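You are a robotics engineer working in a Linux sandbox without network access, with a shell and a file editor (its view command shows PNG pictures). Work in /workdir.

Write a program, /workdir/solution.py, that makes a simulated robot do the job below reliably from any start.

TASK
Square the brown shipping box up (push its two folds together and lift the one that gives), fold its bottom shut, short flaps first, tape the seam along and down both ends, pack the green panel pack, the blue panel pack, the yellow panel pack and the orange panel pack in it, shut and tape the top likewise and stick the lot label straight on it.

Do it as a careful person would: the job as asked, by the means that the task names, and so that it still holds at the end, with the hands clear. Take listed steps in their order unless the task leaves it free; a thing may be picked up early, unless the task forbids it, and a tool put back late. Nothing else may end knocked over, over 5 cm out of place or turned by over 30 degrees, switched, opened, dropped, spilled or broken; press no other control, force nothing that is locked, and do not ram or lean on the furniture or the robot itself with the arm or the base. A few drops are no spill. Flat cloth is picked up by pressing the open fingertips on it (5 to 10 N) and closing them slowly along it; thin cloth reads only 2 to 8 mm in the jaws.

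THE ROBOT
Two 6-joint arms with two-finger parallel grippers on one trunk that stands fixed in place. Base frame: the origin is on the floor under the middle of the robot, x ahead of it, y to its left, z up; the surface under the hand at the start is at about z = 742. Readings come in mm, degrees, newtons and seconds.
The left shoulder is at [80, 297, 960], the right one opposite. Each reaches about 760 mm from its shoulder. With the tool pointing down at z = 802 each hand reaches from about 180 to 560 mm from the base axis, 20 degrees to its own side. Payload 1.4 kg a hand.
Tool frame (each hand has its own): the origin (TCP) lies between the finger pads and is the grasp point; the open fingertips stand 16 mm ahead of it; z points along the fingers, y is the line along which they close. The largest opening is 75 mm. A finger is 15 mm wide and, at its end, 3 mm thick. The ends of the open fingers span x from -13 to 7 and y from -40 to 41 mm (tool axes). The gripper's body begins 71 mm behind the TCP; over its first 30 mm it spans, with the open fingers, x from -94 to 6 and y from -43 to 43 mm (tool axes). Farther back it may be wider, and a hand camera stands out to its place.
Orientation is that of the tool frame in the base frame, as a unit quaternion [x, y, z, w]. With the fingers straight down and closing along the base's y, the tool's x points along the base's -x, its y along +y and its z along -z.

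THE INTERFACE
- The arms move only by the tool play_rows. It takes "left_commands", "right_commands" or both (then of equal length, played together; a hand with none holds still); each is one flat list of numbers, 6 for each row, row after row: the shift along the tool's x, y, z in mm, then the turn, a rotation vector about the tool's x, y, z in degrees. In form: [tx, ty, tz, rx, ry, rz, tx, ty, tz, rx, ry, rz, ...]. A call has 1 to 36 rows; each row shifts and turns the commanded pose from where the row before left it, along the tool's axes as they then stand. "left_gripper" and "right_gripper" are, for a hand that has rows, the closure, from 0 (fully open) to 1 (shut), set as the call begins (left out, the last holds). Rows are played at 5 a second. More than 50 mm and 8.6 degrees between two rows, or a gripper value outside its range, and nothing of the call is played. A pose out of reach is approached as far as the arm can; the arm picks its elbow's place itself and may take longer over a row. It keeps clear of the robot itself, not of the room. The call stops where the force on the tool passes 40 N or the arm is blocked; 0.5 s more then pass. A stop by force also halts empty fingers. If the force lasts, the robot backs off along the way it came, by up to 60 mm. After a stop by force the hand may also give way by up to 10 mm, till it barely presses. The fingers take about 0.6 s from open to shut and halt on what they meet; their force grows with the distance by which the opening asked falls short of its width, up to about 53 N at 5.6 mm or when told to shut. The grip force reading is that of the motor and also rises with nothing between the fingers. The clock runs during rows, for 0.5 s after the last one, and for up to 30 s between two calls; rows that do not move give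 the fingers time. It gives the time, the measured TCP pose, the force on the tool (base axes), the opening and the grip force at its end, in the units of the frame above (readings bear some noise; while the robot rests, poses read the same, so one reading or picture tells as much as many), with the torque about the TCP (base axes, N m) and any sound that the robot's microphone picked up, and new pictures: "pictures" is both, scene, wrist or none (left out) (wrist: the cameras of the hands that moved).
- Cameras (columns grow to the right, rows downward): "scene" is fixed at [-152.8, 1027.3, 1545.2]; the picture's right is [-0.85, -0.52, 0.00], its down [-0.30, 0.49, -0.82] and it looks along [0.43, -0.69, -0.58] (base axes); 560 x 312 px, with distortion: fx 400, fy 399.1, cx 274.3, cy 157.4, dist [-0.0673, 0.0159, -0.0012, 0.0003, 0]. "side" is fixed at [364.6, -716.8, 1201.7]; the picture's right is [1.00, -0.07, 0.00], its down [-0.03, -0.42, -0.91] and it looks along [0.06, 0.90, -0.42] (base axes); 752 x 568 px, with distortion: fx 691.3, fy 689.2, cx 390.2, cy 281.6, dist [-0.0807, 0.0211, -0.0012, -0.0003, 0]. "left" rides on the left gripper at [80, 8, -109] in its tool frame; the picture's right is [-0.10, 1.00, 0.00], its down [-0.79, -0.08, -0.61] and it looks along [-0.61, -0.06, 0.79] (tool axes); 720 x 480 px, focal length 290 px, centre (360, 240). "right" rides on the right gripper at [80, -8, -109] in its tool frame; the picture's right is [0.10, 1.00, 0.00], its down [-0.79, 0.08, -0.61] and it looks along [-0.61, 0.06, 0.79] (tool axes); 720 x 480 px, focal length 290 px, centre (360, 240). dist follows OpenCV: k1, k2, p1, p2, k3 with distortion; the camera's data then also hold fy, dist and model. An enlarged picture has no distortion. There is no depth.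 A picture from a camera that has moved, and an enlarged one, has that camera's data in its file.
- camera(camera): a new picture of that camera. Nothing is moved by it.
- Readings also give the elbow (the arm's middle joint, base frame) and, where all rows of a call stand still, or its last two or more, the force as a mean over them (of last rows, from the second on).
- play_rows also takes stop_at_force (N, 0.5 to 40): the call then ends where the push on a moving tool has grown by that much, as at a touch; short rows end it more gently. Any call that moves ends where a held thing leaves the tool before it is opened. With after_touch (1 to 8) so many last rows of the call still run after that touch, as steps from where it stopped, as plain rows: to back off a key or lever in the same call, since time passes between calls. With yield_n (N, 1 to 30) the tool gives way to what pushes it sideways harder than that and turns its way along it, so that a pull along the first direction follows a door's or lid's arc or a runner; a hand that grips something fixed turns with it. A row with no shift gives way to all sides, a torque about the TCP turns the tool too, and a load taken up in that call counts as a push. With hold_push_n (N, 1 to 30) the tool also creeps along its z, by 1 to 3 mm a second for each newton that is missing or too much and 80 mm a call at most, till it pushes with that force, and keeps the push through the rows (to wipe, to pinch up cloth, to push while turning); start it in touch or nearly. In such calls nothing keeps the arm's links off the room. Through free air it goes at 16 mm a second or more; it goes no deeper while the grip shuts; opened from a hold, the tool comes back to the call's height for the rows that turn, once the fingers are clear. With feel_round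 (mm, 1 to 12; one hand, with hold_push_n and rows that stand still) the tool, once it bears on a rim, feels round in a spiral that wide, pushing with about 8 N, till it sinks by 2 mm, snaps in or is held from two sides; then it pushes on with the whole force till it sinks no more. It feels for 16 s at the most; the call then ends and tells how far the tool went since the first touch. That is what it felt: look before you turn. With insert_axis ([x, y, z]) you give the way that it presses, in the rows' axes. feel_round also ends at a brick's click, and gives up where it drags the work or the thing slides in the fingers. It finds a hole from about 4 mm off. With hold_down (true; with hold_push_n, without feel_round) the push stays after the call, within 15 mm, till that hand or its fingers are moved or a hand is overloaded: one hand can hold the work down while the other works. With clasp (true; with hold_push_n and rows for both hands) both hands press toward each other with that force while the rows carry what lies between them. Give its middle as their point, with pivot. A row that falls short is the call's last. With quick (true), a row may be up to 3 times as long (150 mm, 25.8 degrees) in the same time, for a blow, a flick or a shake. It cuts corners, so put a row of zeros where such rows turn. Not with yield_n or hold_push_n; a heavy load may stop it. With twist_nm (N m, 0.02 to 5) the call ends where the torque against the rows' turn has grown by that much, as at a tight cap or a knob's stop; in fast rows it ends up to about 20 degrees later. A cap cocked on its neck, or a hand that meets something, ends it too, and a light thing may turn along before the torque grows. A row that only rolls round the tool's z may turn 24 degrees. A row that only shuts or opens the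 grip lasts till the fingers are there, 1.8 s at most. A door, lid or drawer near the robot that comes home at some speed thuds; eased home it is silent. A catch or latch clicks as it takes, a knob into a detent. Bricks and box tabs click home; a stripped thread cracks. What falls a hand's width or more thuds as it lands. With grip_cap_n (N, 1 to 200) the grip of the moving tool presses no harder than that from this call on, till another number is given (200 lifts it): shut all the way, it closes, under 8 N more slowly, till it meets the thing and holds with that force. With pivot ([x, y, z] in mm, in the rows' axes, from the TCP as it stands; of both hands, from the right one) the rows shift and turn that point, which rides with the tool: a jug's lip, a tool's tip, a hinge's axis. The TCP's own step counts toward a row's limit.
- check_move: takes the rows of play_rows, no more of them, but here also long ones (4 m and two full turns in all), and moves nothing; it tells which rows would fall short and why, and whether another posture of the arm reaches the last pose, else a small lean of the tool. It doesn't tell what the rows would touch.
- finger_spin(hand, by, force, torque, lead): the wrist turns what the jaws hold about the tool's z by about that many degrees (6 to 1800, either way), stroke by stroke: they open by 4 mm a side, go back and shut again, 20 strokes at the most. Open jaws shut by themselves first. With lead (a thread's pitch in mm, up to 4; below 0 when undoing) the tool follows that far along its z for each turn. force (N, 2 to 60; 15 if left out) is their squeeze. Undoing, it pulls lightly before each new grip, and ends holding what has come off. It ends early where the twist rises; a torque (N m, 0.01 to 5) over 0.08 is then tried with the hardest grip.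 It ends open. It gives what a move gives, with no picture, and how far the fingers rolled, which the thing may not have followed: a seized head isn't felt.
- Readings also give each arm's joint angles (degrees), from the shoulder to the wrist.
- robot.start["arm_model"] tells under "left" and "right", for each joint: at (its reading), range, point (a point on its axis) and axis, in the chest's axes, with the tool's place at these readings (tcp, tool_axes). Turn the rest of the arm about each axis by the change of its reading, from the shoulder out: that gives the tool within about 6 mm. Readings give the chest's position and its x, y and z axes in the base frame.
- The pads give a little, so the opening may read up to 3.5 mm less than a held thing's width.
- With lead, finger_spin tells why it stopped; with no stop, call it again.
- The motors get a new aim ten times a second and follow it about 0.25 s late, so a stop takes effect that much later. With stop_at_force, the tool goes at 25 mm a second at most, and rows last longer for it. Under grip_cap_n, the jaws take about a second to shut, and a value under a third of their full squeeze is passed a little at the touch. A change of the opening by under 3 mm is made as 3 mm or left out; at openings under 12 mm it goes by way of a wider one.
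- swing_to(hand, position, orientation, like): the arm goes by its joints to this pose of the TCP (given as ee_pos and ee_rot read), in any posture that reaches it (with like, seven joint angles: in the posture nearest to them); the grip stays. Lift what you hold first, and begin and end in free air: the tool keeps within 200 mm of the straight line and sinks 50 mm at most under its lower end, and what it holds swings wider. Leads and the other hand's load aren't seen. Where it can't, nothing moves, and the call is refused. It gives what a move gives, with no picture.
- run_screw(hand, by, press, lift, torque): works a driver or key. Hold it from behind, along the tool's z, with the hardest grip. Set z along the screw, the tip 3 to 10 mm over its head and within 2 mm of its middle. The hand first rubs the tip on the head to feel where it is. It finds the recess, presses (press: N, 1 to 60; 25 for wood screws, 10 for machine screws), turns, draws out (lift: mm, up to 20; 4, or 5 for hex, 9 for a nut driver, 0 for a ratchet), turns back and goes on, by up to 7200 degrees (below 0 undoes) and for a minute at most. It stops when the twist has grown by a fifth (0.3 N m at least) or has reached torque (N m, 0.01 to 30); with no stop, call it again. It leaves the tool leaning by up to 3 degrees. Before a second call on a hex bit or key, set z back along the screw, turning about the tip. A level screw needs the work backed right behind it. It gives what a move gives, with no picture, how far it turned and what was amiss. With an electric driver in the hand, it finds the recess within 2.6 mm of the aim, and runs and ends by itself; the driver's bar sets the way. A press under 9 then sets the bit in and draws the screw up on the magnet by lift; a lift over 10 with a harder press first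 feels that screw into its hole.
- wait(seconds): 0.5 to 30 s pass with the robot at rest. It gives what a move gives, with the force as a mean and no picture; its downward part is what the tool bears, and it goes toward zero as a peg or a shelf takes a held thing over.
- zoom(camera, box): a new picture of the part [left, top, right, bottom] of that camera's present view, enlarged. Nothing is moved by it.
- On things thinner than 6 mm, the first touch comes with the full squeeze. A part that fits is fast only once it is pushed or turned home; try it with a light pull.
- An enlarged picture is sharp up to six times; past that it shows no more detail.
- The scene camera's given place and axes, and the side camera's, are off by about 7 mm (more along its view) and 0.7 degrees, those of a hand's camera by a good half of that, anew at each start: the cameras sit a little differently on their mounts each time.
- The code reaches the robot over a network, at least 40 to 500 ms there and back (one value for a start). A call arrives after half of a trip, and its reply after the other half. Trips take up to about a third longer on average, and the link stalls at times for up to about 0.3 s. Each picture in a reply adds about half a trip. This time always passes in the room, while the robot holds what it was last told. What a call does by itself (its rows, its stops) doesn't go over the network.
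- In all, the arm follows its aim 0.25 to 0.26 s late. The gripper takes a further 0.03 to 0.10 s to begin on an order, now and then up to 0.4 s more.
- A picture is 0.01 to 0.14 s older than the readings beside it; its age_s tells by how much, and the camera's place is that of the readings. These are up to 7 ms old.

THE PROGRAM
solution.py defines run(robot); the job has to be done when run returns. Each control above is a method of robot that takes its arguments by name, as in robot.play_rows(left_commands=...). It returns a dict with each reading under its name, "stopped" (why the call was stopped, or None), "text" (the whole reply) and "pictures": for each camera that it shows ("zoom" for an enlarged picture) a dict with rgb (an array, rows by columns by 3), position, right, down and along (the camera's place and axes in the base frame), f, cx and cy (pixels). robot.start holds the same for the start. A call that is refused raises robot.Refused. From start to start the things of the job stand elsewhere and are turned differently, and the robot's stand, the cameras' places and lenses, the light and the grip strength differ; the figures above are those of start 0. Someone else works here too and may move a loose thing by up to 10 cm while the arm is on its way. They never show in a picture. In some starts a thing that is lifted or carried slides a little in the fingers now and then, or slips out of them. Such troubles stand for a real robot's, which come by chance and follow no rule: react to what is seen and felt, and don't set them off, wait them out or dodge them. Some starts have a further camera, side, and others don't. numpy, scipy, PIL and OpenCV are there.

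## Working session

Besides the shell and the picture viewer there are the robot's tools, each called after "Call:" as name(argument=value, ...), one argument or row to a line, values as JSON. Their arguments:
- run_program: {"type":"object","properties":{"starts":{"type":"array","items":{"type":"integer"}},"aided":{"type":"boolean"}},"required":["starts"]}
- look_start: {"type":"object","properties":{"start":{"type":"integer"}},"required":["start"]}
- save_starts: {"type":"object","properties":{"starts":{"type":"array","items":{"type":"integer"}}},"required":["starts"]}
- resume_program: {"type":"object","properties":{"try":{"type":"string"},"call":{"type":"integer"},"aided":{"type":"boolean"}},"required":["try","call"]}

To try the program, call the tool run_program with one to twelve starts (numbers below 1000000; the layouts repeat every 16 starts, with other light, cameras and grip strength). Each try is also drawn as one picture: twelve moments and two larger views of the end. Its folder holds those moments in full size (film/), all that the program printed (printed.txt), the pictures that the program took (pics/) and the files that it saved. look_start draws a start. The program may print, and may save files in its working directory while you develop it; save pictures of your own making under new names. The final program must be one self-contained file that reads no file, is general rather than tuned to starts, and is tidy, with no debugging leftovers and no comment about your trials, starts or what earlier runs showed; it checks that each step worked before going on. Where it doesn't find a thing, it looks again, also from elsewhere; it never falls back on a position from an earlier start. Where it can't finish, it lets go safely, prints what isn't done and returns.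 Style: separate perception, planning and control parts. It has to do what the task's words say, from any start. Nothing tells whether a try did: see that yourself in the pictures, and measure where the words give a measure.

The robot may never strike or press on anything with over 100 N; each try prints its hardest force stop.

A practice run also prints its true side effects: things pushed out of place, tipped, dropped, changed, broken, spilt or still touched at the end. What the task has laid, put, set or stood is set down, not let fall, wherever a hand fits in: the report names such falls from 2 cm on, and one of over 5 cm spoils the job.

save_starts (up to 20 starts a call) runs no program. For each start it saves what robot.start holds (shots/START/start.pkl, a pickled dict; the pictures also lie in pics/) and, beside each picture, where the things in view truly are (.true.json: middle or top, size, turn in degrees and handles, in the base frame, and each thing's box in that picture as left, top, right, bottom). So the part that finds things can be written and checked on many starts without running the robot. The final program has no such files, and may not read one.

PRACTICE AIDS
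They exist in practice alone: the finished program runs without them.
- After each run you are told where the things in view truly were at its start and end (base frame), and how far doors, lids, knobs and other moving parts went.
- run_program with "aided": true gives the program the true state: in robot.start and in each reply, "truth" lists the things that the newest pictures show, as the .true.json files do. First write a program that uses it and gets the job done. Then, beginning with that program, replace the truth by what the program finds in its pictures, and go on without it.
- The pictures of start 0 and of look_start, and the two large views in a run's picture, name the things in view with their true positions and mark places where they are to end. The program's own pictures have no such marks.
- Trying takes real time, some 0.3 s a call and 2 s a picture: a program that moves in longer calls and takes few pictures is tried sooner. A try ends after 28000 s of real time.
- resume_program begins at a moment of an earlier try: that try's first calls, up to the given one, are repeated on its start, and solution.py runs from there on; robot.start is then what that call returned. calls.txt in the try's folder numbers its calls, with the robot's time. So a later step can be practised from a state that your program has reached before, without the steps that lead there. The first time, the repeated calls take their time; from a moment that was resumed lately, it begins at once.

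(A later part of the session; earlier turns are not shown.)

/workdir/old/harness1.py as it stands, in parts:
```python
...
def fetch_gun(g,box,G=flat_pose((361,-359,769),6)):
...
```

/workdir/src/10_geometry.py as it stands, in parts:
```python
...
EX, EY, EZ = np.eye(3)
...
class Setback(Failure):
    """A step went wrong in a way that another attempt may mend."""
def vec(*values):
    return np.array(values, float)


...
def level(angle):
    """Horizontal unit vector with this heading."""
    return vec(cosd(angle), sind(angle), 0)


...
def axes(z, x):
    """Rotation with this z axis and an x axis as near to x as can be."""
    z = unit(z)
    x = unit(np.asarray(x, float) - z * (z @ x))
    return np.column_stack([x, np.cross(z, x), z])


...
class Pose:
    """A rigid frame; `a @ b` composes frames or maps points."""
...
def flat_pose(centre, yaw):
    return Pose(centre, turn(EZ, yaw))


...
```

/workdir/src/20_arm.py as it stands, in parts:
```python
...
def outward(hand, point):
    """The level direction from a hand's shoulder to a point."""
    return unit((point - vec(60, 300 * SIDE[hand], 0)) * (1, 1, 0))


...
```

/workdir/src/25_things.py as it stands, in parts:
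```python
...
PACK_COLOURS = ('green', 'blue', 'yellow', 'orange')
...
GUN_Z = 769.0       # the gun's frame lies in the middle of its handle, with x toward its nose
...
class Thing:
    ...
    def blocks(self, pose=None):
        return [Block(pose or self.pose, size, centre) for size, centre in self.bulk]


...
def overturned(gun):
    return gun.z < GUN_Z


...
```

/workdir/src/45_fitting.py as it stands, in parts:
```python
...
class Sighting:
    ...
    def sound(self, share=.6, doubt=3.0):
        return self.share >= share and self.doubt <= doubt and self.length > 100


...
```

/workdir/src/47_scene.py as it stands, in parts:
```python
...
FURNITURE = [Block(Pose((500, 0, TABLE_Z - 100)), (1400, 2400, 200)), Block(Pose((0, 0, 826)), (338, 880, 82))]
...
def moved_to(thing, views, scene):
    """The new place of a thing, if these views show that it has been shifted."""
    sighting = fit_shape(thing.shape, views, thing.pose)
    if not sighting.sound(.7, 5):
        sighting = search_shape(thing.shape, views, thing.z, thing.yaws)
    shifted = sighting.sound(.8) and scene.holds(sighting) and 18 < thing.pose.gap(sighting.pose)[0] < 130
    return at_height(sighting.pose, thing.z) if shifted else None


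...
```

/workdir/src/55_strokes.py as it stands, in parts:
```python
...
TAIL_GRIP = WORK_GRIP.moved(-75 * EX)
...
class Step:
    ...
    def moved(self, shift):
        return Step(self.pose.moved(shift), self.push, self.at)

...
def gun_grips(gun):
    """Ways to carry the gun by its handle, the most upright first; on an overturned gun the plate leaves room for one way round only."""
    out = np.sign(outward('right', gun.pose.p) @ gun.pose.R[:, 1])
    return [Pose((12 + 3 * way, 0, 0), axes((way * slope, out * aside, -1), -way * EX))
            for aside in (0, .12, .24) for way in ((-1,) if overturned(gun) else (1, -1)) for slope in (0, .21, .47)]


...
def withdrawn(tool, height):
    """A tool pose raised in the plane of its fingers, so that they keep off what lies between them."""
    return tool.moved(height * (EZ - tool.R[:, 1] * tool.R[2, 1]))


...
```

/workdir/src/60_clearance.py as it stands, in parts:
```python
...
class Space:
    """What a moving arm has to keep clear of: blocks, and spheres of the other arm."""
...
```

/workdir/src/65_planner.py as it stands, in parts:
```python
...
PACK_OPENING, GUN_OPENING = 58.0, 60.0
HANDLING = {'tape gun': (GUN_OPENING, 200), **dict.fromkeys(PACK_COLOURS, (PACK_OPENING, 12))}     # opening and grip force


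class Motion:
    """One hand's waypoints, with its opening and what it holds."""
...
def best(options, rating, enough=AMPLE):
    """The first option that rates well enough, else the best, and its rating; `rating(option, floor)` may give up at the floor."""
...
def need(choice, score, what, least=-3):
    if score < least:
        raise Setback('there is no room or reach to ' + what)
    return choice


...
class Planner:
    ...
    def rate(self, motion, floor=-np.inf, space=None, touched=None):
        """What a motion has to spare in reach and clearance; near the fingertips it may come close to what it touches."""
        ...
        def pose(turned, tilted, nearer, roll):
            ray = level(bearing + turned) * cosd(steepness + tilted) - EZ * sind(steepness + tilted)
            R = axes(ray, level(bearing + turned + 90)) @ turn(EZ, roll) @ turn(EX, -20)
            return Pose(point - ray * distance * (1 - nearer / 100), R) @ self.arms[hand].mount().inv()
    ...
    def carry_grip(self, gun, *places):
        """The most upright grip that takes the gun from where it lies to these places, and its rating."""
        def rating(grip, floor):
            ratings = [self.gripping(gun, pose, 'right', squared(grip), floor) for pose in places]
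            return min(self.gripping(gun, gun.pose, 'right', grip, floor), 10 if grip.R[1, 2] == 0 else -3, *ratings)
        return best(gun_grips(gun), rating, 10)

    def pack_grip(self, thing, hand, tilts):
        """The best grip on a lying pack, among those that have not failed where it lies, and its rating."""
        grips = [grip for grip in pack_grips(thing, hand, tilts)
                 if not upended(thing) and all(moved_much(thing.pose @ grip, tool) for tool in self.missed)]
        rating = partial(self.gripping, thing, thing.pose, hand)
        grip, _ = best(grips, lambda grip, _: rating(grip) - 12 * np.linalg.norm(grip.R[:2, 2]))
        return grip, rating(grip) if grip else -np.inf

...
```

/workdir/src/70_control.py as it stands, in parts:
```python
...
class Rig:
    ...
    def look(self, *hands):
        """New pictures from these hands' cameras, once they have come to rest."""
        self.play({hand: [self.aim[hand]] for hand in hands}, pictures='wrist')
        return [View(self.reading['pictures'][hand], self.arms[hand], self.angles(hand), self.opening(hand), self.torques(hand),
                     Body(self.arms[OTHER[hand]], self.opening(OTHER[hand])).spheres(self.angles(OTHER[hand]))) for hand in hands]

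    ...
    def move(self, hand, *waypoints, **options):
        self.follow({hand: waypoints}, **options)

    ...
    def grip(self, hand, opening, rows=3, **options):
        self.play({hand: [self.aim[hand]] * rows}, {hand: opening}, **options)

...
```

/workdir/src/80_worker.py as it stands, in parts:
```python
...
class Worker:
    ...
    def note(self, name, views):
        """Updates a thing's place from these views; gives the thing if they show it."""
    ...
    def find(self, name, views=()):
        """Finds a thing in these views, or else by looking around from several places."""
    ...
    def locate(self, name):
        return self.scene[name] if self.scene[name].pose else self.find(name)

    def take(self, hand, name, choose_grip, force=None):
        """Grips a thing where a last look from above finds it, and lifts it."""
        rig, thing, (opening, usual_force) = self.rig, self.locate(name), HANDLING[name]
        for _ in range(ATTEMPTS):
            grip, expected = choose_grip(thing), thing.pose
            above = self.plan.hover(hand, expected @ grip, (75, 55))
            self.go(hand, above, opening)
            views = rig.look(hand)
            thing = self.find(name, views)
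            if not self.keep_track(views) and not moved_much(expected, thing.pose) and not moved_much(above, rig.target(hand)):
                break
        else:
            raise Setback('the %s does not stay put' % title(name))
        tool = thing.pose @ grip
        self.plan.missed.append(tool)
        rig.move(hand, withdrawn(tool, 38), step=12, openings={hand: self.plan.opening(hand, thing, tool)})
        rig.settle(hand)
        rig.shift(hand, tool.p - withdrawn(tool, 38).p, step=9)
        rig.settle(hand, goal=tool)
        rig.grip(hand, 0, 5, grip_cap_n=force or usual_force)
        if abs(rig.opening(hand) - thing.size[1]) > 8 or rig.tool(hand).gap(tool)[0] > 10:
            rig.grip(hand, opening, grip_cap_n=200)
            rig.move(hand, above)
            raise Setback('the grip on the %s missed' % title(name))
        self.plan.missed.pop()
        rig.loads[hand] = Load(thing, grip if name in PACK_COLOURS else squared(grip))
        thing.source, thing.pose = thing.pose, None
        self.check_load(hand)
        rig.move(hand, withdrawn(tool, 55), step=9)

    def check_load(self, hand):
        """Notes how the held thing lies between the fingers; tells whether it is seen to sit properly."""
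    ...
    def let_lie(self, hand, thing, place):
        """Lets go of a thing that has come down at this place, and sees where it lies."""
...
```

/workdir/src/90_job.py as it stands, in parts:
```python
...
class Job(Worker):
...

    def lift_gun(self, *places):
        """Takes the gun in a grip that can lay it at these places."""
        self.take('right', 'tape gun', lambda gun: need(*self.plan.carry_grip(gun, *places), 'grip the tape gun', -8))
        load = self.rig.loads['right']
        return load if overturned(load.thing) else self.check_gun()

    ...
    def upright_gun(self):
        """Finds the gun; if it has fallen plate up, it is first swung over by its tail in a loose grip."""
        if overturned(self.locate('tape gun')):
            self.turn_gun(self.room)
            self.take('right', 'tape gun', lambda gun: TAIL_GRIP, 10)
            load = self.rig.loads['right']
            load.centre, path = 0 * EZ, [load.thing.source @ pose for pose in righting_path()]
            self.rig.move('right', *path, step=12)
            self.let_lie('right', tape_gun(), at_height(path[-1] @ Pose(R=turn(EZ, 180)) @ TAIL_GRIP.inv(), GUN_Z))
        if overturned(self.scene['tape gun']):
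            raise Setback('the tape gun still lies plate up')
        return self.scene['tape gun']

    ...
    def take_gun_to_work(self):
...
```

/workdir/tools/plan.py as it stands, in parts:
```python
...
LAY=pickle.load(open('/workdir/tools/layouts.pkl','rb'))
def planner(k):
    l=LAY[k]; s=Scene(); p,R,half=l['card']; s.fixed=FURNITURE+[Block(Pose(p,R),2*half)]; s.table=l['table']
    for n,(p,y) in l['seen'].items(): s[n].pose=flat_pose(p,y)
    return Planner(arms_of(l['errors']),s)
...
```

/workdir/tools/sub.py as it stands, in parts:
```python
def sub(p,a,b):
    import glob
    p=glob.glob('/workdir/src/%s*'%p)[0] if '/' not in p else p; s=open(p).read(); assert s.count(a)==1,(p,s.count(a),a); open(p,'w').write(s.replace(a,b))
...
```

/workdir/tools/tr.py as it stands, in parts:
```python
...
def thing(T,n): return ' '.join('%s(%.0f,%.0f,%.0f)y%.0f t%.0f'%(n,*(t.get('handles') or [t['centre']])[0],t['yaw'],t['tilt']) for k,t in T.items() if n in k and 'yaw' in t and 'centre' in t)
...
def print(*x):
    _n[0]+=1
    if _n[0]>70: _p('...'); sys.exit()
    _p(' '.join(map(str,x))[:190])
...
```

View /workdir/view/m.png

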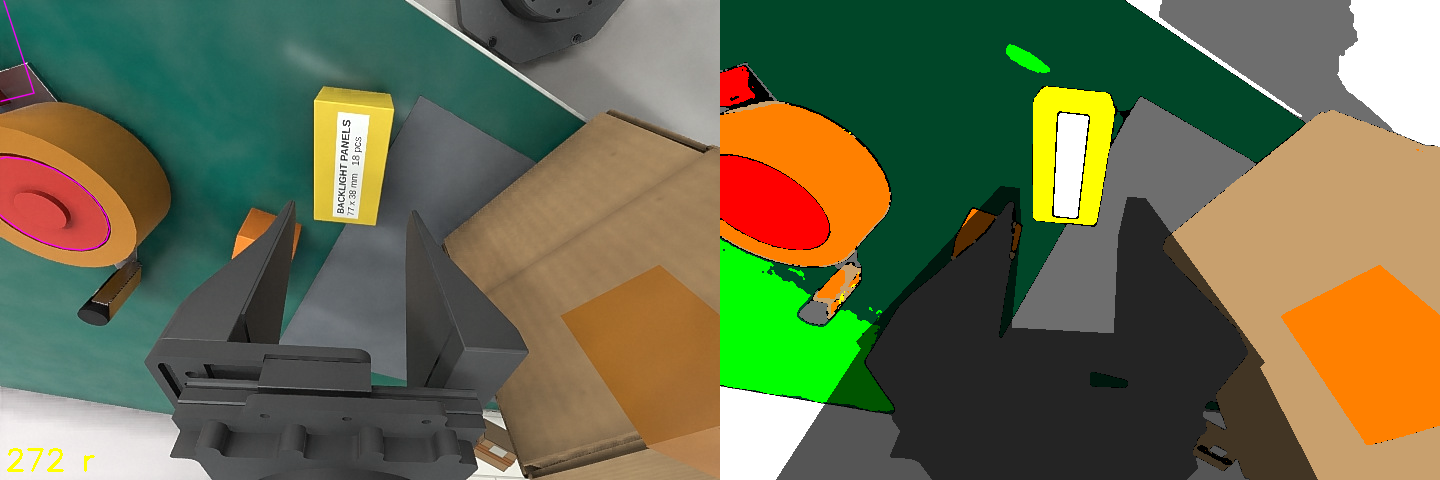

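```bash
cd /workdir && python3 tools/tr.py 110 199 680 760 -t gun -h | cut -c1-200 | head -60; grep -n "def gun_grips" -A22 src/55_strokes.py; grep -n "def nudging_path" -A14 src/55_strokes.py; grep -n "_GRIP" src/55_strokes.py
```

```text
680 1165s tape>take_gun_to_work>shift R  r[327,-567,911] F[-2,2,-4] w21.8 gun(291,-579,914)y27 t1
681 1166s check_gun>check_load>look R  r[327,-567,912] F[1,0,-4] w21.8 gun(290,-579,914)y27 t1
682 1166s take_gun_to_work>check_gun>check_load    
       load True [44.1  0.3 -3.9]
685 1168s tape>see_box>watch_box    
       see box [398.5  15.3 844.6] -46.2 [-2.9 77.1 78.  52.9 46.7] share 0.95 doubt 1.9 | need hold the box for taping 10.94
686 1172s lay_tape>go>travel R  r[540,-425,933] F[-1,1,0] w0.0 gun(664,-457,770)y116 t1 stopped:stopped in row 17 (right hand): the held thing left the tool; the comm
       PRINT Trying again: a move was stopped in row 17 (right hand): the held thing left the tool.
687 1174s recover LR  l[331,119,1049] F[-1,-1,-1] w75.0 r[516,-426,970] F[1,0,-1] w0.0 gun(664,-457,769)y115 t2
692 1181s box_on_spot>see_box>watch_box    
       see box [398.9  15.6 845.1] -46.2 [-2.7 75.  77.2 53.4 49.4] share 0.98 doubt 0.53
716 1202s locate>find>look_around    
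       see tape gun [ 665.1 -459.4  769.1] 115.1 [] share 0.85 doubt 0.63 | need grip the tape gun -3.0
719 1209s turn_gun>lift_gun>take    
       see tape gun [ 667.8 -464.7  769.2] 115.2 [] share 0.83 doubt 1.85
724 1215s lift_gun>take>grip R  r[652,-458,766] F[-1,1,4] w21.8 gun(645,-464,771)y115 t12
725 1216s lift_gun>take>grip R  r[661,-456,769] F[0,0,5] w59.5 gun(651,-454,771)y115 t0
726 1218s turn_gun>lift_gun>take R  r[651,-458,824] F[2,-1,0] w59.8 
       PRINT Trying again: the grip on the tape gun missed.
727 1219s tape>take_gun_to_work>recover LR  l[194,143,1011] F[1,0,1] w75.0 r[636,-449,851] F[3,-1,1] w59.8 
       PRINT Trying again: there is no room or reach to grip the tape gun.
728 1221s tape>take_gun_to_work>recover LR  l[193,141,1011] F[1,0,0] w75.0 r[624,-440,893] F[2,-1,1] w59.8 
       PRINT Trying again: there is no room or reach to grip the tape gun.
729 1223s tape>take_gun_to_work>recover LR  l[191,139,1011] F[1,0,0] w75.0 r[612,-431,919] F[3,-2,0] w59.8 
       PRINT Trying again: there is no room or reach to grip the tape gun.
730 1224s tape>take_gun_to_work>recover LR  l[189,137,1011] F[0,0,0] w75.0 r[600,-422,943] F[2,-1,0] w59.8 
       PRINT Trying again: there is no room or reach to grip the tape gun.
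731 1226s tape>take_gun_to_work>recover LR  l[187,134,1011] F[0,0,0] w75.0 r[589,-415,968] F[0,0,-1] w59.8 
       PRINT Trying again: there is no room or reach to grip the tape gun.
736 1234s box_on_spot>see_box>watch_box    
       see box [399.2  16.7 844.8] -45.9 [-2.6 75.6 78.7 53.8 49.7] share 0.97 doubt 0.5 | PRINT Trying again: there is no room or reach to grip the tape gun.
737 1236s tape>take_gun_to_work>recover LR  l[330,122,1047] F[0,-1,0] w75.0 r[333,-94,1058] F[-1,0,-1] w74.8 
       PRINT Trying again: there is no room or reach to grip the tape gun.
738 1238s tape>take_gun_to_work>recover LR  l[319,135,1092] F[-1,0,-1] w75.0 r[325,-110,1105] F[-2,-1,-2] w74.8 
       PRINT Trying again: there is no room or reach to grip the tape gun.
739 1239s tape>take_gun_to_work>recover LR  l[314,139,1104] F[2,-2,0] w75.0 r[325,-110,1105] F[0,0,1] w74.8 
       PRINT Trying again: there is no room or reach to grip the tape gun.
740 1240s tape>take_gun_to_work>recover LR  l[312,139,1102] F[0,0,1] w75.0 r[324,-112,1104] F[-1,0,-1] w74.8 
       PRINT Trying again: there is no room or reach to grip the tape gun.
741 1241s tape>take_gun_to_work>recover LR  l[310,139,1101] F[1,0,0] w75.0 r[325,-112,1104] F[0,1,1] w74.8 
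       PRINT Trying again: there is no room or reach to grip the tape gun.
746 1245s box_on_spot>see_box>watch_box    
       see box [398.3  15.6 845.1] -46.3 [-3.  75.9 78.5 53.1 49.1] share 0.98 doubt 0.5 | PRINT Trying again: there is no room or reach to grip the tape gun.
747 1248s tape>take_gun_to_work>recover LR  l[331,122,1050] F[0,0,0] w75.0 r[334,-91,1060] F[2,0,0] w74.8 
       PRINT Trying again: there is no room or reach to grip the tape gun.
748 1249s tape>take_gun_to_work>recover LR  l[320,135,1097] F[-1,-1,0] w75.0 r[327,-105,1106] F[-2,0,-2] w74.8 
       PRINT Trying again: there is no room or reach to grip the tape gun.
749 1250s tape>take_gun_to_work>recover LR  l[318,135,1095] F[1,0,0] w75.0 r[328,-105,1108] F[0,-1,-1] w74.8 
       PRINT Trying again: there is no room or reach to grip the tape gun.
750 1251s tape>take_gun_to_work>recover LR  l[316,135,1093] F[1,0,0] w75.0 r[328,-106,1108] F[0,0,0] w74.8 
       PRINT Trying again: there is no room or reach to grip the tape gun.
751 1252s tape>take_gun_to_work>recover LR  l[313,135,1091] F[0,1,1] w75.0 r[329,-107,1110] F[-1,0,0] w74.8 
       PRINT Trying again: there is no room or reach to grip the tape gun.
756 1256s box_on_spot>see_box>watch_box    
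       see box [398.2  15.6 845.5] -46.3 [-3.2 75.6 77.8 54.1 49.4] share 0.98 doubt 0.51 | PRINT Trying again: there is no room or reach to grip the tape gun.
757 1259s tape>take_gun_to_work>recover LR  l[330,123,1052] F[-1,0,0] w75.0 r[334,-95,1057] F[0,0,-1] w74.8 
       PRINT Trying again: there is no room or reach to grip the tape gun.
758 1260s tape>take_gun_to_work>recover LR  l[319,136,1099] F[0,0,-2] w75.0 r[327,-109,1103] F[-2,-1,-2] w74.8 
       PRINT Trying again: there is no room or reach to grip the tape gun.
759 1261s tape>take_gun_to_work>recover LR  l[318,136,1098] F[1,0,0] w75.0 r[328,-109,1103] F[-2,-1,-2] w74.8 
250:def gun_grips(gun):
251-    """Ways to carry the gun by its handle, the most upright first; on an overturned gun the plate leaves room for one way round only."""
252-    out = np.sign(outward('right', gun.pose.p) @ gun.pose.R[:, 1])
253-    return [Pose((12 + 3 * way, 0, 0), axes((way * slope, out * aside, -1), -way * EX))
254-            for aside in (0, .12, .24) for way in ((-1,) if overturned(gun) else (1, -1)) for slope in (0, .21, .47)]
255-
256-
257-def squared(grip):
258-    """What a grip that leans sideways becomes when the fingers shut hard."""
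259-    return Pose(grip.p, axes(grip.R[:, 2] * (1, 0, 1), grip.R[:, 0] * EX))
260-
261-
262-def righting_path():
263-    """The tool's way, in the overturned gun's frame, as it lifts the tail till the gun hangs and then lays it down on its other side."""
264-    def at(x, z, pitch):
265-        return Pose(TAIL_GRIP.p + (x, 0, z), turn(EY, pitch) @ TAIL_GRIP.R)
266-    return [at(0, 262, 0), at(0, 262, 25)] + [at(300 * sind(a) - 30, 268 * cosd(a) + 29 * sind(a) - 21, 25 * cosd(a)) for a in range(15, 91, 15)]
267-
268-
269-def pack_grips(thing, hand, tilts):
270-    """Ways to hold a pack across its width, as tool poses in its frame; a tilt takes the fingers farther out or in."""
271-    out = outward(hand, thing.pose.p) @ thing.pose.R
272-    slopes = dict.fromkeys(tuple(np.clip(out * np.tan(np.radians(tilt)), (-1.2, -aside, 0), (1.2, aside, 0)))
281:def nudging_path(thing, way, distance, R):
282-    """The shut fingertips' way down behind a pack and along one of its axes: low, so that it slides, or high to lay it flat."""
283-    depth = 20 if upended(thing) else thing.size[2] - 14
284-    point, normal = thing.pose @ (-way * thing.size / 2 - EZ * depth), thing.pose.R @ way
285-    start, end = touch(point, normal, R, 0, 7), touch(point + normal * distance, normal, R, 0, 7)
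286-    return [start.moved(EZ * 45), start, touch(point + normal * distance, normal, R, .7), end, end.moved(EZ * 45)]
287-
288-
289-def withdrawn(tool, height):
290-    """A tool pose raised in the plane of its fingers, so that they keep off what lies between them."""
291-    return tool.moved(height * (EZ - tool.R[:, 1] * tool.R[2, 1]))
292-
293-
294-def packing_path(box, hand, load, slot, tilt, apex):
295-    """The tool's way in between the upright flaps and down till the pack stands in its slot, leaning to an apex over the box's middle."""
10:WORK_GRIP = Pose((45, 0, 0), turn(EZ, 180) @ DOWN)      # the tool in the gun's frame
11:TAIL_GRIP = WORK_GRIP.moved(-75 * EX)
265:        return Pose(TAIL_GRIP.p + (x, 0, z), turn(EY, pitch) @ TAIL_GRIP.R)
```

```bash
cd /workdir && cat tools/slips.py; python3 tools/slips.py 72 | cut -c1-200 | tail -50
```

```text
exec(open('/workdir/tools/lib.py').read())
for d in sorted(glob.glob('/workdir/runs/*_start*')):
    run,st=os.path.basename(d).split('_start')
    if int(run)<int(sys.argv[1]) or not os.path.exists(d+'/log.pkl'): continue
    L=load(run,st)
    for k,e in enumerate(L):
        if 'left the tool' in (e.get('stopped') or '') and e['what']=='play_rows':
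            h='left' if 'left hand' in e['stopped'] else 'right'
            print(run,st,e['n'],'>'.join(e['where']),e['stopped'][8:18],e['args'].get(h+'_commands'),np.round(L[k-1][h+'_ee_pos']),np.round(e[h+'_ee_pos']),e.get('heard',''))
072 71 159 stand_up>move_box>make_room>move_pack>take_pack>take in row 7 ( 7 [314. 170. 772.] [313. 170. 828.] 
073 69 370 pack>go>travel in row 10  28 [ 354. -387.  829.] [ 457. -243.  940.] thud
073 94 337 pack>take_pack>take in row 7 ( 7 [419. 408. 777.] [418. 405. 832.] 
075 89 255 tape>turn_gun>set_down>go>travel in row 11  19 [ 383. -379.  821.] [ 371. -376.  831.] 
075 92 168 tape>turn_gun>take in row 8 ( 8 [ 426. -458.  768.] [ 431. -458.  828.] 
081 84 134 stand_up>move_box>make_room>move_pack>take_pack>take in row 4 ( 7 [383. 132. 777.] [382. 128. 802.] 
083 100 126 stand_up>move_box>make_room>move_pack>take_pack>take in row 4 ( 7 [307. 126. 777.] [302. 129. 797.] 
083 110 79 square>lay_sleeve_out>make_room>move_pack>take_pack>take in row 4 ( 7 [ 347. -403.  760.] [ 340. -400.  780.] 
083 110 436 pack>take_pack>take in row 7 ( 7 [ 343. -371.  772.] [ 338. -369.  827.] 
083 110 599 tape>lay_tape>go>travel in row 28  30 [ 396. -513.  907.] [ 561. -188. 1063.] rip, snap, thud
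083 111 584 recover in row 6 ( 7 [ 350. -457.  821.] [ 356. -466.  860.] 
083 96 351 pack>go>travel in row 6 ( 26 [ 318. -212.  829.] [ 365. -209.  892.] 
083 96 396 pack>go>travel in row 7 ( 25 [ 340. -212.  826.] [ 389. -212.  906.] 
084 132 136 stand_up>move_box>make_room>move_pack>take_pack>take in row 4 ( 7 [308. 127. 777.] [305. 131. 798.] 
084 134 306 pack>put_in>take_pack>take in row 7 ( 7 [477. 361. 774.] [474. 359. 830.] 
084 134 440 pack>put_in>take_pack>take in row 7 ( 7 [ 515. -333.  778.] [ 515. -333.  835.] 
084 137 320 pack>put_in>move_pack>take_pack>take in row 6 ( 7 [374. 298. 773.] [378. 298. 820.] 
084 141 282 pack>put_in>take_pack>take in row 7 ( 7 [421. 203. 774.] [422. 204. 828.] 
087 151 293 recover>set_down>go>travel in row 26  36 [ 225.  150. 1087.] [ 491. -194. 1015.] thud
087 163 372 pack>put_in>go>travel in row 6 ( 36 [236. 254. 829.] [250. 249. 912.] thud
090 165 208 tape>lay_tape>go>travel in row 33  33 [ 485. -484.  917.] [ 555. -154. 1129.] thud
090 169 414 pack>put_in>go>travel in row 11  36 [ 256. -256.  829.] [ 311. -224.  948.] thud
090 179 383 pack>put_in>take_pack>take in row 7 ( 7 [277. 343. 774.] [275. 342. 831.] 
090 179 626 tape in row 7 ( 7 [ 246. -601.  824.] [ 254. -604.  923.] 
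099 165 208 main>go>travel in row 33  33 [ 485. -484.  917.] [ 554. -155. 1128.] thud
104 165 253 main>lift_gun>take in row 8 ( 8 [ 462. -508.  771.] [ 466. -507.  835.] 
107 180 343 pack>put_in>move_pack>take_pack>take in row 4 ( 7 [309. 126. 777.] [300. 128. 797.] 
107 187 322 pack>put_in>move_pack>take_pack>take in row 8 ( 8 [587. 230. 771.] [588. 227. 831.] 
107 187 323 recover in row 1 ( 6 [588. 227. 831.] [587. 225. 831.] 
107 191 371 pack>put_in>move_pack>set_down>go>travel in row 1 ( 15 [ 601. -290.  828.] [ 602. -290.  831.] 
107 191 554 tape>set_down>go>travel in row 28  31 [ 245.  146. 1059.] [ 418. -442.  896.] thud
110 192 551 tape>take_gun_to_work>take in row 7 ( 8 [ 392. -395.  768.] [ 402. -401.  824.] 
110 195 301 pack>put_in>move_pack>take_pack>take in row 7 ( 7 [362. 126. 775.] [360. 129. 831.] 
110 196 427 pack>put_in>move_pack>set_down>go>travel in row 1 ( 3 [298. 125. 833.] [301. 130. 834.] 
110 196 553 pack>put_in>move_pack>take_pack>take in row 7 ( 7 [ 552. -377.  782.] [ 553. -376.  835.] 
110 199 159 stand_up>move_box>make_room>move_pack>set_down>go>travel in row 6 ( 23 [542.  90. 828.] [598. 113. 871.] 
110 199 686 tape>lay_tape>go>travel in row 17  35 [ 327. -567.  912.] [ 540. -425.  933.] 
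```

```bash
cd /workdir && cat tools/plan.py | head -40; cat src/70_control.py; cat dev/x8.py; cat tools/sub.py
```

```text
exec(open('/workdir/tools/lib.py').read())
LAY=pickle.load(open('/workdir/tools/layouts.pkl','rb'))
def planner(k):
    l=LAY[k]; s=Scene(); p,R,half=l['card']; s.fixed=FURNITURE+[Block(Pose(p,R),2*half)]; s.table=l['table']
    for n,(p,y) in l['seen'].items(): s[n].pose=flat_pose(p,y)
    return Planner(arms_of(l['errors']),s)
def chart(s,title='',spheres=None,extra=(),res=3.6):
    im=np.full((int(720/res),int(1440/res),3),255,np.uint8); px=lambda P:np.round(np.column_stack([640-np.asarray(P)[:,1],800-np.asarray(P)[:,0]])/res).astype(np.int32)
    cv2.fillConvexPoly(im,px(s.table),(205,235,215))
    for x in range(100,800,100): im[px([(x,0)])[0,1],::4]=120
    for y in range(-700,601,100): im[::4,px([(0,y)])[0,0]]=120 if y else 0
    for x in spheres if spheres is not None else (): cv2.circle(im,tuple(px([x])[0].tolist()),int(x[3]/res),(255,150,255),1)
    c=s.fixed[2]; cv2.polylines(im,[px(c.pose@np.array([(-28,-235,-165),(-28,235,-165)]))],False,(0,0,0),2)
    for n,t in s.items():
        for b in t.blocks() if t.pose else (): cv2.fillConvexPoly(im,cv2.convexHull(px(b.corners())),{'box':MC['card'],'tape gun':(255,0,0),'lot label':(90,90,90),**MC}[n])
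    for b in extra: cv2.polylines(im,[cv2.convexHull(px(b.corners()))],True,(0,0,255),1)
    cv2.putText(im,str(title),(3,15),0,.5,(0,0,0)); return im
def why(P,motion,without=('box','tape gun',*PACK_COLOURS)):
    r=P.rate(motion); worst=(r,'reach')
    obs={'table':P.scene.fixed[:1],'trunk':P.scene.fixed[1:2],'card':P.scene.fixed[2:3],**{n:t.blocks() for n,t in P.scene.items() if n not in without and t.pose}}
    for k,st in enumerate(motion.steps):
        sp=P.spheres(motion,st)
        for n,b in obs.items():
            g=Space(b).gaps(sp); i=g.argmin(); part='fing' if i<38 else 'body' if i<53 else 'cam' if i<59 else 'load' if i<len(sp)-17 else 'wrist' if i<len(sp)-13 else 'arm'
            worst=min(worst,(g[i],'%s/%s@%d'%(n.split()[-1],part,k)))
    return worst
SPOTS={k:{a:(Pose(*b) if isinstance(b,tuple) else b) for a,b in v.items()} for i in '01' for k,v in pickle.load(open('/workdir/tools/spots%s.pkl'%i,'rb')).items()}
# ======================================================================================
# Control: moving the hands
# ======================================================================================

ROWS_PER_CALL = 36


class Rig:
    """Moves the hands by their true poses and keeps the latest readings."""

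    def __init__(self, robot):
        self.robot, self.reading = robot, robot.start
        self.arms = {hand: Arm(hand) for hand in HANDS}
        self.aim = {hand: self.read_pose(hand) for hand in HANDS}
        self.last = dict.fromkeys(HANDS)
        self.loads = dict.fromkeys(HANDS)
        self.unsure = dict.fromkeys(HANDS, False)

    def read_pose(self, hand):
        return Pose(self.reading[hand + '_ee_pos'], Rotation.from_quat(self.reading[hand + '_ee_rot']).as_matrix())

    def angles(self, hand):
        return np.array(self.reading[hand + '_joint angles'])[[0, 1, 3, 4, 5, 6]]

    def asked(self, hand):
        return self.arms[hand].inverse(self.aim[hand])[0]

    def opening(self, hand):
        return self.reading[hand + '_width']

    def torques(self, hand):
        """Outside torques on the joints, from how far the motors trail their command."""
        return np.clip((self.angles(hand) - self.asked(hand)) / JOINT_GIVE, -3, 3)

    def tool(self, hand):
        """Where the tool truly is."""
        return self.arms[hand].correction(self.angles(hand), self.torques(hand)) @ self.read_pose(hand)

    def weight(self, hand):
        return Step(None).forces(self.loads[hand])

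    def target(self, hand):
        """The true pose that the present command stands for."""
        return self.last[hand].pose if self.last[hand] else self.arms[hand].pose_at(self.asked(hand), self.weight(hand))

    def angles_for(self, hand, goal):
        step = as_step(goal)
        return self.arms[hand].angles_for(step.pose, step.forces(self.loads[hand]))

    def look(self, *hands):
        """New pictures from these hands' cameras, once they have come to rest."""
        self.play({hand: [self.aim[hand]] for hand in hands}, pictures='wrist')
        return [View(self.reading['pictures'][hand], self.arms[hand], self.angles(hand), self.opening(hand), self.torques(hand),
                     Body(self.arms[OTHER[hand]], self.opening(OTHER[hand])).spheres(self.angles(OTHER[hand]))) for hand in hands]

    def call(self, control, **arguments):
        try:
            self.reading = getattr(self.robot, control)(**arguments)
        except self.robot.Refused as refusal:
            self.last = dict.fromkeys(HANDS)
            raise Setback('a move was refused (%s)' % refusal) from refusal

    def play(self, commands, openings=None, **options):
        """Plays commanded poses, one a row."""
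        count = max(map(len, commands.values()))
        commands = {hand: poses + poses[-1:] * (count - len(poses)) for hand, poses in commands.items()}
        for first in range(0, count, ROWS_PER_CALL):
            parts = {hand: [self.aim[hand]] + poses[first:first + ROWS_PER_CALL] for hand, poses in commands.items()}
            arguments = {hand + '_gripper': 1 - float(mm) / WIDEST for hand, mm in (openings or {}).items() if mm is not None}
            for hand, poses in parts.items():
                steps = [a.inv() @ b for a, b in zip(poses, poses[1:])]
                arguments[hand + '_commands'] = [float(x) for step in steps for x in (*step.p, *to_rotvec(step.R))]
            self.call('play_rows', **arguments, **options)
            self.aim.update({hand: poses[-1] for hand, poses in parts.items()})
            stopped = self.reading['stopped']
            if stopped or 'hand out of reach' in self.reading['text']:
                for hand, poses in parts.items():
                    self.doubt_aim(hand, stopped and self.aim_after_stop(hand, poses))
                    if re.search(hand + ' hand.*left the tool', stopped or ''):
                        self.loads[hand] = None
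                raise Setback('a move was ' + (stopped or 'out of reach').split(';')[0])

    def doubt_aim(self, hand, likely=None):
        """Takes the command to be this pose, or else the one that would hold the free arm where it is."""
        arm, q = self.arms[hand], self.angles(hand)
        self.aim[hand] = likely or arm.forward(q - JOINT_GIVE * arm.torques(q, self.weight(hand)))
        self.last[hand], self.unsure[hand] = None, True

    def aim_after_stop(self, hand, poses):
        """A touch leaves the command on the rows' line, as far along as the tool got; other stops leave it at the tool."""
        if 'now the measured one' in self.reading['stopped']:
            return self.read_pose(hand)
        named = re.search(r'row (\d+)', self.reading['stopped'])
        last = min(int(named.group(1)), len(poses) - 1) if named else len(poses) - 1
        first = max(last - 3, 0) if named else 0
        line = [poses[i].blend(poses[i + 1], part) for i in range(first, last) for part in np.linspace(0, 1, 11)]
        now = self.read_pose(hand)
        return min(line[::-1] or poses[:1], key=lambda pose: np.hypot(*(pose.gap(now) * vec(1, 3))))

    def resync(self, hand):
        """In free air: makes the robot's commanded pose the known one again."""
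        aim, self.unsure[hand] = self.aim[hand], False
        self.call('swing_to', hand=hand, position=aim.p.tolist(), orientation=Rotation.from_matrix(aim.R).as_quat().tolist(),
                  like=list(self.reading[hand + '_joint angles']))

    def follow(self, paths, openings=None, step=30, spin=6, rest=0, **options):
        """Leads the hands through their waypoints together, `step` mm and `spin` degrees a row at most."""
        at = {hand: self.last[hand] or Step(self.target(hand)) for hand in paths}
        drift = {hand: self.asked(hand) - self.angles_for(hand, at[hand])[0] for hand in paths}
        commands = {hand: [] for hand in paths}
        for i in range(max(map(len, paths.values()))):
            to = {hand: as_step(path[min(i, len(path) - 1)]) for hand, path in paths.items()}
            count = 1
            for hand in paths:
                now, then = (commands[hand] or [self.aim[hand]])[-1], self.arms[hand].forward(self.angles_for(hand, to[hand])[0])
                count = max(count, int(np.ceil(np.max(now.gap(then) / vec(step, spin)))))
            for hand in paths:
                for part in np.arange(1, count + 1) / count:
                    q = self.angles_for(hand, at[hand].blend(to[hand], part))[0] + drift[hand] * (1 - part) * (i == 0)
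                    commands[hand].append(self.arms[hand].command(q))
            at = to
        self.last.update(at)
        self.play({hand: poses + poses[-1:] * rest for hand, poses in commands.items()}, openings, **options)

    def move(self, hand, *waypoints, **options):
        self.follow({hand: waypoints}, **options)

    def shift(self, hand, by, **options):
        self.move(hand, self.target(hand).moved(by), **options)

    def grip(self, hand, opening, rows=3, **options):
        self.play({hand: [self.aim[hand]] * rows}, {hand: opening}, **options)

    def overshoot(self, hand):
        """How far the pressing point of the tool lies beyond its intended place, along its push."""
        step = self.last[hand]
        return (self.tool(hand) @ step.at - step.pose @ step.at) @ unit(step.push)

    def sweep(self, routes, openings=None, pace=1.0):
        """Leads the arms by their joints through lists of joint angles."""
        commands = {}
        for hand, route in routes.items():
            if self.unsure[hand]:
                self.resync(hand)
            arm = self.arms[hand]
            commands[hand], at, self.last[hand] = [], self.asked(hand), None
            for q in route:
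                probe = [arm.command(at + (q - at) * part) for part in np.linspace(0, 1, 21)]
                count = int(np.ceil(max(1, 20 * np.max([a.gap(b) / vec(42, 8) / pace for a, b in zip(probe, probe[1:])]))))
                commands[hand] += [arm.command(at + (q - at) * (k + 1) / count) for k in range(count)]
                commands[hand] += commands[hand][-1:] * (q is not route[-1])
                at = q
        self.play(commands, openings)

    def body(self, hand, opening=None):
        return Body(self.arms[hand], self.opening(hand) if opening is None else opening, self.loads[hand] and self.loads[hand].spheres)

    def spheres(self, hand):
        return self.body(hand).spheres(self.angles(hand))

    def travel(self, hand, goal, blocks, opening=None):
        """Takes a hand through free air to a pose, clear of the blocks and of the other arm."""
        arm, pose, space = self.arms[hand], as_step(goal).pose, Space(blocks, self.spheres(OTHER[hand]))
        ends = arm.angles_for(self.target(hand))[0], arm.angles_for(pose)[0]
        before = self.opening(hand)
        after = before if opening is None else opening
        tight = abs(after - before) > 8 and min(space.clearance(self.body(hand, max(before, after)), q) for q in ends) < 12
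        if tight and after < before:
            self.grip(hand, after, 2)
        route = find_route(self.body(hand, min(before, after) if tight else max(before, after)), space, *ends)
        route = [q - JOINT_GIVE * arm.torques(q, self.weight(hand)) for q in route[:-1]] + [self.angles_for(hand, pose)[0]]
        self.sweep({hand: route}, None if tight else {hand: opening}, .7 if self.loads[hand] else 1)
        if self.tool(hand).gap(pose)[0] > 25:
            self.doubt_aim(hand)
            raise Setback('something holds the %s arm back' % hand)
        if tight and after > before:
            self.grip(hand, after, 2)

    def settle(self, hand, tolerance=1.0, goal=None):
        """Nudges a resting hand until it is truly where it was sent."""
        goal = goal or self.target(hand)
        for _ in range(2):
            tool, target = self.tool(hand), self.target(hand)
            if not tolerance < np.max(tool.gap(goal) / vec(1, .7)) < 10:
                break
            self.move(hand, Pose(target.p + goal.p - tool.p, goal.R @ tool.R.T @ target.R))


def main(job):
    SPY.step=1
    box=job.scene['box']
    _tap(Rig,'follow',lambda r,g,*a,**k:print(g.tool('left')@TIP_MIDDLE,g.reading['left_force']))
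    box,shift=job.lay_sleeve_out(box)
    job.raise_fold(box.pose, box.joints[0], shift)
    job.see_box(sleeve(88), box.pose @ Pose(EX * shift))
def sub(p,a,b):
    import glob
    p=glob.glob('/workdir/src/%s*'%p)[0] if '/' not in p else p; s=open(p).read(); assert s.count(a)==1,(p,s.count(a),a); open(p,'w').write(s.replace(a,b))
def swap(p,start,end,new):
    """replace from `start` up to (not including) `end`"""
    import glob
    p=glob.glob('/workdir/src/%s*'%p)[0] if '/' not in p else p; s=open(p).read(); assert s.count(start)==1,(p,s.count(start),start); a=s.index(start); b=s.index(end,a+1) if end else len(s); open(p,'w').write(s[:a]+new+s[b:])
```

```bash
cd /workdir && cat > /tmp/a.py <<'E'
exec(open('tools/plan.py').read())
P=planner(7)
for c in PACK_COLOURS: P.scene[c].pose=None
P.scene['box'].pose=None
P.scene.fixed=FURNITURE
gun=P.scene['tape gun']
print([ (k,np.round(LAY[k]['table'][:,0].max()),np.round(LAY[k]['table'][:,1].min())) for k in range(16)])
def grips(asides,slopes):
    out = np.sign(outward('right', gun.pose.p) @ gun.pose.R[:, 1])
    return [Pose((12 + 3 * way, 0, 0), axes((way * slope, out * aside, -1), -way * EX)) for aside in asides for way in (1,-1) for slope in slopes]
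for rel in range(-180,180,30):
    row=[]
    for asides,slopes in (((0,.12,.24),(0,.21,.47)),((0,.24),(0,.47,.8)),((0,.24,.5),(0,.47,.8)),((0,.24,.5,.8),(0,.47,.8))):
        lo,hi=500,800
        while hi-lo>6:
            r=(lo+hi)/2
            gun.pose=flat_pose(vec(80,-297,GUN_Z)+r*level(-15),-15+rel)
            s=best(grips(asides,slopes),partial(P.gripping,gun,gun.pose,'right'),-8)[1]
            if s>=-8: lo=r
            else: hi=r
        row.append(int(lo))
    print(rel,row)
E
time python3 /tmp/a.py
```

```text
[(0, np.float32(876.0), np.float32(-612.0)), (1, np.float32(876.0), np.float32(-616.0)), (2, np.float32(876.0), np.float32(-656.0)), (3, np.float32(840.0), np.float32(-808.0)), (4, np.float32(876.0), np.float32(-760.0)), (5, np.float32(876.0), np.float32(-692.0)), (6, np.float32(876.0), np.float32(-748.0)), (7, np.float32(876.0), np.float32(-832.0)), (8, np.float32(876.0), np.float32(-756.0)), (9, np.float32(876.0), np.float32(-628.0)), (10, np.float32(876.0), np.float32(-636.0)), (11, np.float32(876.0), np.float32(-684.0)), (12, np.float32(876.0), np.float32(-692.0)), (13, np.float32(856.0), np.float32(-732.0)), (14, np.float32(876.0), np.float32(-744.0)), (15, np.float32(876.0), np.float32(-704.0))]
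-180 [584, 640, 640, 640]
-150 [607, 650, 668, 673]
-120 [603, 626, 664, 692]
-90 [575, 575, 626, 673]
-60 [589, 612, 654, 682]
-30 [584, 631, 645, 654]
0 [560, 617, 617, 617]
30 [584, 631, 645, 650]
60 [589, 617, 654, 682]
90 [575, 575, 631, 673]
120 [603, 621, 664, 692]
150 [607, 650, 668, 673]
real	0m3.144s
user	0m3.252s
sys	0m0.036s
```

```bash
cd /workdir && cat > /tmp/e.py <<'E'
exec(open('tools/sub.py').read())
sub('47',"    if not sighting.sound(.7, 5):\n        sighting = search","    if not sighting.sound(.7, np.inf):\n        sighting = search")
sub('55',"def gun_grips(gun):","def gun_grips(gun, asides=(0, .12, .24), slopes=(0, .21, .47)):")
sub('55',"for aside in (0, .12, .24) for way in ((-1,) if overturned(gun) else (1, -1)) for slope in (0, .21, .47)]","for aside in asides for way in ((-1,) if overturned(gun) else (1, -1)) for slope in slopes]")
sub('65',"    def pack_grip(self, thing, hand, tilts):",'''    def far_grip(self, gun):
        """A slanting grip that reaches a gun lying far out, and its rating."""
        space = Space(self.scene.blocks(gun.name) + gun.blocks()[2:])

        def rating(grip, floor):
            return self.rate(Motion('right', [gun.pose @ grip, withdrawn(gun.pose @ grip, 55)], GUN_OPENING), floor, space)
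        return best((grip.moved(EZ * 7) for grip in gun_grips(gun, (0, .3, .55), (0, .47, .8))), rating, 3)

    def pack_grip(self, thing, hand, tilts):''')
sub('80',"""            rig.move(hand, above)
            raise Setback('the grip on""","""            rig.move(hand, above)
            self.note(name, rig.look(hand))
            raise Setback('the grip on""")
sub('90',"""    def lift_gun(self, *places):
        \"\"\"Takes the gun in a grip that can lay it at these places.\"\"\"
""","""    def fetch_gun(self):
        \"\"\"Draws a gun that lies too far out nearer by its handle, in a loose grip.\"\"\"
        tool = self.take('right', 'tape gun', lambda gun: need(*self.plan.far_grip(gun), 'reach the tape gun'), LOOSE_GRIP)
        load, nearer = self.rig.loads['right'], -100 * outward('right', tool.p)
        load.centre = 0 * EZ
        self.rig.move('right', withdrawn(tool, 30).moved(nearer), tool.moved(nearer), step=8)
        self.let_lie('right', load.thing, load.thing.source.moved(nearer))

    def lift_gun(self, *places):
        \"\"\"Takes the gun in a grip that can lay it at these places.\"\"\"
        if self.plan.carry_grip(self.locate('tape gun'))[1] < -8:
            self.fetch_gun()
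""")
sub('90',"lambda gun: TAIL_GRIP, 10)","lambda gun: TAIL_GRIP, LOOSE_GRIP)")
sub('65',"     # opening and grip force\n","     # opening and grip force\nLOOSE_GRIP = 10     # a force that lets the gun swivel between the fingers\n")
sub('80',"""        rig.move(hand, withdrawn(tool, 55), step=9)
""","""        rig.move(hand, withdrawn(tool, 55), step=9)
        return tool
""")
sub('80','''"""Grips a thing where a last look from above finds it, and lifts it."""''','''"""Grips a thing where a last look from above finds it, and lifts it; gives the tool's pose at the grip."""''')
E
python3 /tmp/e.py; grep -n "def outward" -A5 src/*.py; grep -n "class Load" -A12 src/*.py
cat > dev/x9.py <<'E'
def main(job):
    SPY.step=11
    job.find('tape gun')
    job.fetch_gun()
    job.take_gun_to_work()
E
./build.py 110_199:692 dev/x9.py; ls -d runs/101* runs/100* runs/102*; python3 tools/tr.py 101 '*' -t gun | tail -12
```

```text
src/20_arm.py:16:def outward(hand, point):
src/20_arm.py-17-    """The level direction from a hand's shoulder to a point."""
src/20_arm.py-18-    return unit((point - vec(60, 300 * SIDE[hand], 0)) * (1, 1, 0))
src/20_arm.py-19-
src/20_arm.py-20-
src/20_arm.py-21-class Arm:
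src/55_strokes.py:39:class Load:
src/55_strokes.py-40-    """A thing in a hand; `grip` is the tool's pose in the thing's frame."""
src/55_strokes.py-41-
src/55_strokes.py-42-    def __init__(self, thing, grip):
src/55_strokes.py-43-        self.thing, self.grip = thing, grip
src/55_strokes.py-44-        self.centre, self.spheres = grip.inv() @ thing.centre, placed_spheres(grip.inv(), thing.spheres)
src/55_strokes.py-45-
src/55_strokes.py-46-
src/55_strokes.py-47-def lean(toward, angle, x):
src/55_strokes.py-48-    """The tool pointing down, its tip leaning by this angle toward a level direction."""
src/55_strokes.py-49-    return axes(-EZ * cosd(angle) + unit(toward) * sind(angle), x)
src/55_strokes.py-50-
src/55_strokes.py-51-
resume 110_start199 call 692 step 11
runs/100_start165
runs/101_start165
runs/102_start165
355 522s locate>find>look_around    
       see tape gun [ 715.4 -347.2  760.6] 162.2 [] share 0.65 doubt 1.21 | PRINT Trying again: there is no room or reach to grip the tape gun.
356 525s main>recover LR   
       PRINT Trying again: there is no room or reach to grip the tape gun.
357 527s main>recover LR   
       PRINT Trying again: there is no room or reach to grip the tape gun.
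358 528s main>recover LR   
       PRINT Trying again: there is no room or reach to grip the tape gun.
359 529s main>recover LR   
       
       PRINT EXC step 4 Setback('there is no room or reach to grip the tape gun')
       PRINT ['lift_gun:2474', 'take:2078', '<lambda>:2474', 'w:2708', 'need:1457']
```

Call:
resume_program(
  try="110_start199",
  call=692,
  aided=true,
)

```text
start 199: the program ran to its end; ended at 1394 s after 195 calls; force stops 0; side effects: lot gun is still touched; picture: runs/111_start199/film.png
truly, at the start (base frame, mm): brown shipping box middle [363.0, -91.0, 744.0], turned -82.0 degrees; green panel pack middle [317.0, 171.0, 760.0], turned 103.0 degrees; brown shipping box inside top [319.0, -96.0, 820.0], turned -82.0 degrees; blue panel pack middle [550.0, 85.0, 760.0], turned -9.0 degrees; yellow panel pack middle [388.0, -400.0, 761.0], turned 53.0 degrees; orange panel pack middle [596.0, -414.0, 761.0], turned -40.0 degrees; lot label middle [493.0, 214.0, 815.0], turned -74.0 degrees; brown shipping box back wall middle [383.0, -239.0, 753.0], turned to 178.0 degrees (shut 90.0, open 0.0); brown shipping box right wall middle [387.0, -274.0, 746.0], turned to 2.0 degrees (shut 90.0, open 0.0); brown shipping box back bottom flap middle [294.0, -251.0, 753.0], turned to 0.0 degrees (shut 90.0, open 0.0); brown shipping box right bottom flap middle [303.0, -285.0, 746.0], turned to -0.0 degrees (shut 90.0, open 0.0); brown shipping box back top flap middle [471.0, -228.0, 753.0], turned to 0.0 degrees (shut 90.0, open 0.0); brown shipping box right top flap middle [471.0, -263.0, 746.0], turned to -0.0 degrees (shut 90.0, open 0.0); brown shipping box front bottom flap middle [275.0, -102.0, 744.0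], turned to 0.0 degrees (shut 90.0, open 0.0); brown shipping box front top flap middle [451.0, -79.0, 744.0], turned to 0.0 degrees (shut 90.0, open 0.0); brown shipping box left wall middle [358.0, -56.0, 750.0], turned to 2.0 degrees (shut 90.0, open 0.0)
truly, at the end (base frame, mm): brown shipping box middle [453.0, 72.0, 794.0], turned -46.0 degrees; green panel pack middle [422.0, 42.0, 769.0], turned 133.0 degrees; brown shipping box inside top [397.0, 19.0, 750.0], turned -46.0 degrees; blue panel pack middle [377.0, 1.0, 769.0], turned -46.0 degrees; yellow panel pack middle [409.0, 53.0, 809.0], turned -47.0 degrees; orange panel pack middle [363.0, 7.0, 809.0], turned 134.0 degrees; lot label middle [493.0, 214.0, 815.0], turned -74.0 degrees; red tape gun middle [528.0, -328.0, 912.0], turned 75.0 degrees; brown shipping box left top flap middle [350.0, 71.0, 842.0], turned to 88.7 degrees (shut 90.0, open 0.0); brown shipping box left wall middle [322.0, 97.0, 794.0], turned to 87.4 degrees (shut 90.0, open 0.0); brown shipping box back top flap middle [369.0, -18.0, 868.0], turned to 53.2 degrees (shut 90.0, open 0.0); brown shipping box front top flap middle [432.0, 52.0, 870.0], turned to 49.2 degrees (shut 90.0, open 0.0); brown shipping box left bottom flap middle [350.0, 71.0, 747.0], turned to 89.7 degrees (shut 90.0, open 0.0); brown shipping box back wall middle [347.0, -39.0, 794.0], turned to 92.6 degrees (shut 90.0, open 0.0); brown shipping box right wall middle [477.0, -64.0, 794.0], turned to 87.4 degrees (shut 90.0, open 0.0); boxing leaflet middle [762.0, -133.0, 873.0], turned -100.0 degrees
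truly, parts that move: brown shipping box back wall turns from 90 (shut) to 0 (open) degrees: 178 at the start, 45 to 178 on the way, 92.6 at the end; brown shipping box right wall turns from 90 (shut) to 0 (open) degrees: 2 at the start, 2 to 135 on the way, 87.4 at the end; brown shipping box back bottom flap turns from 90 (shut) to 0 (open) degrees: 0 at the start, 0 to 90.3 on the way, 90 at the end; brown shipping box right bottom flap turns from 90 (shut) to 0 (open) degrees: -0 at the start, -0 to 169.5 on the way, 89.7 at the end; brown shipping box back top flap turns from 90 (shut) to 0 (open) degrees: 0 at the start, -0.9 to 90.3 on the way, 53.2 at the end; brown shipping box right top flap turns from 90 (shut) to 0 (open) degrees: -0 at the start, -0 to 167.9 on the way, 91.4 at the end; brown shipping box front bottom flap turns from 90 (shut) to 0 (open) degrees: 0 at the start, 0 to 90.4 on the way, 90 at the end; brown shipping box front top flap turns from 90 (shut) to 0 (open) degrees: 0 at the start, 0 to 89.3 on the way, 49.2 at the end
[747] Trying again: the tape gun has slid in the fingers.
[772] Trying again: the tape gun has slid in the fingers.
[797] Trying again: the tape gun has slid in the fingers.
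[821] Trying again: a move was stopped in row 9 (right hand): the held thing left the tool.
```

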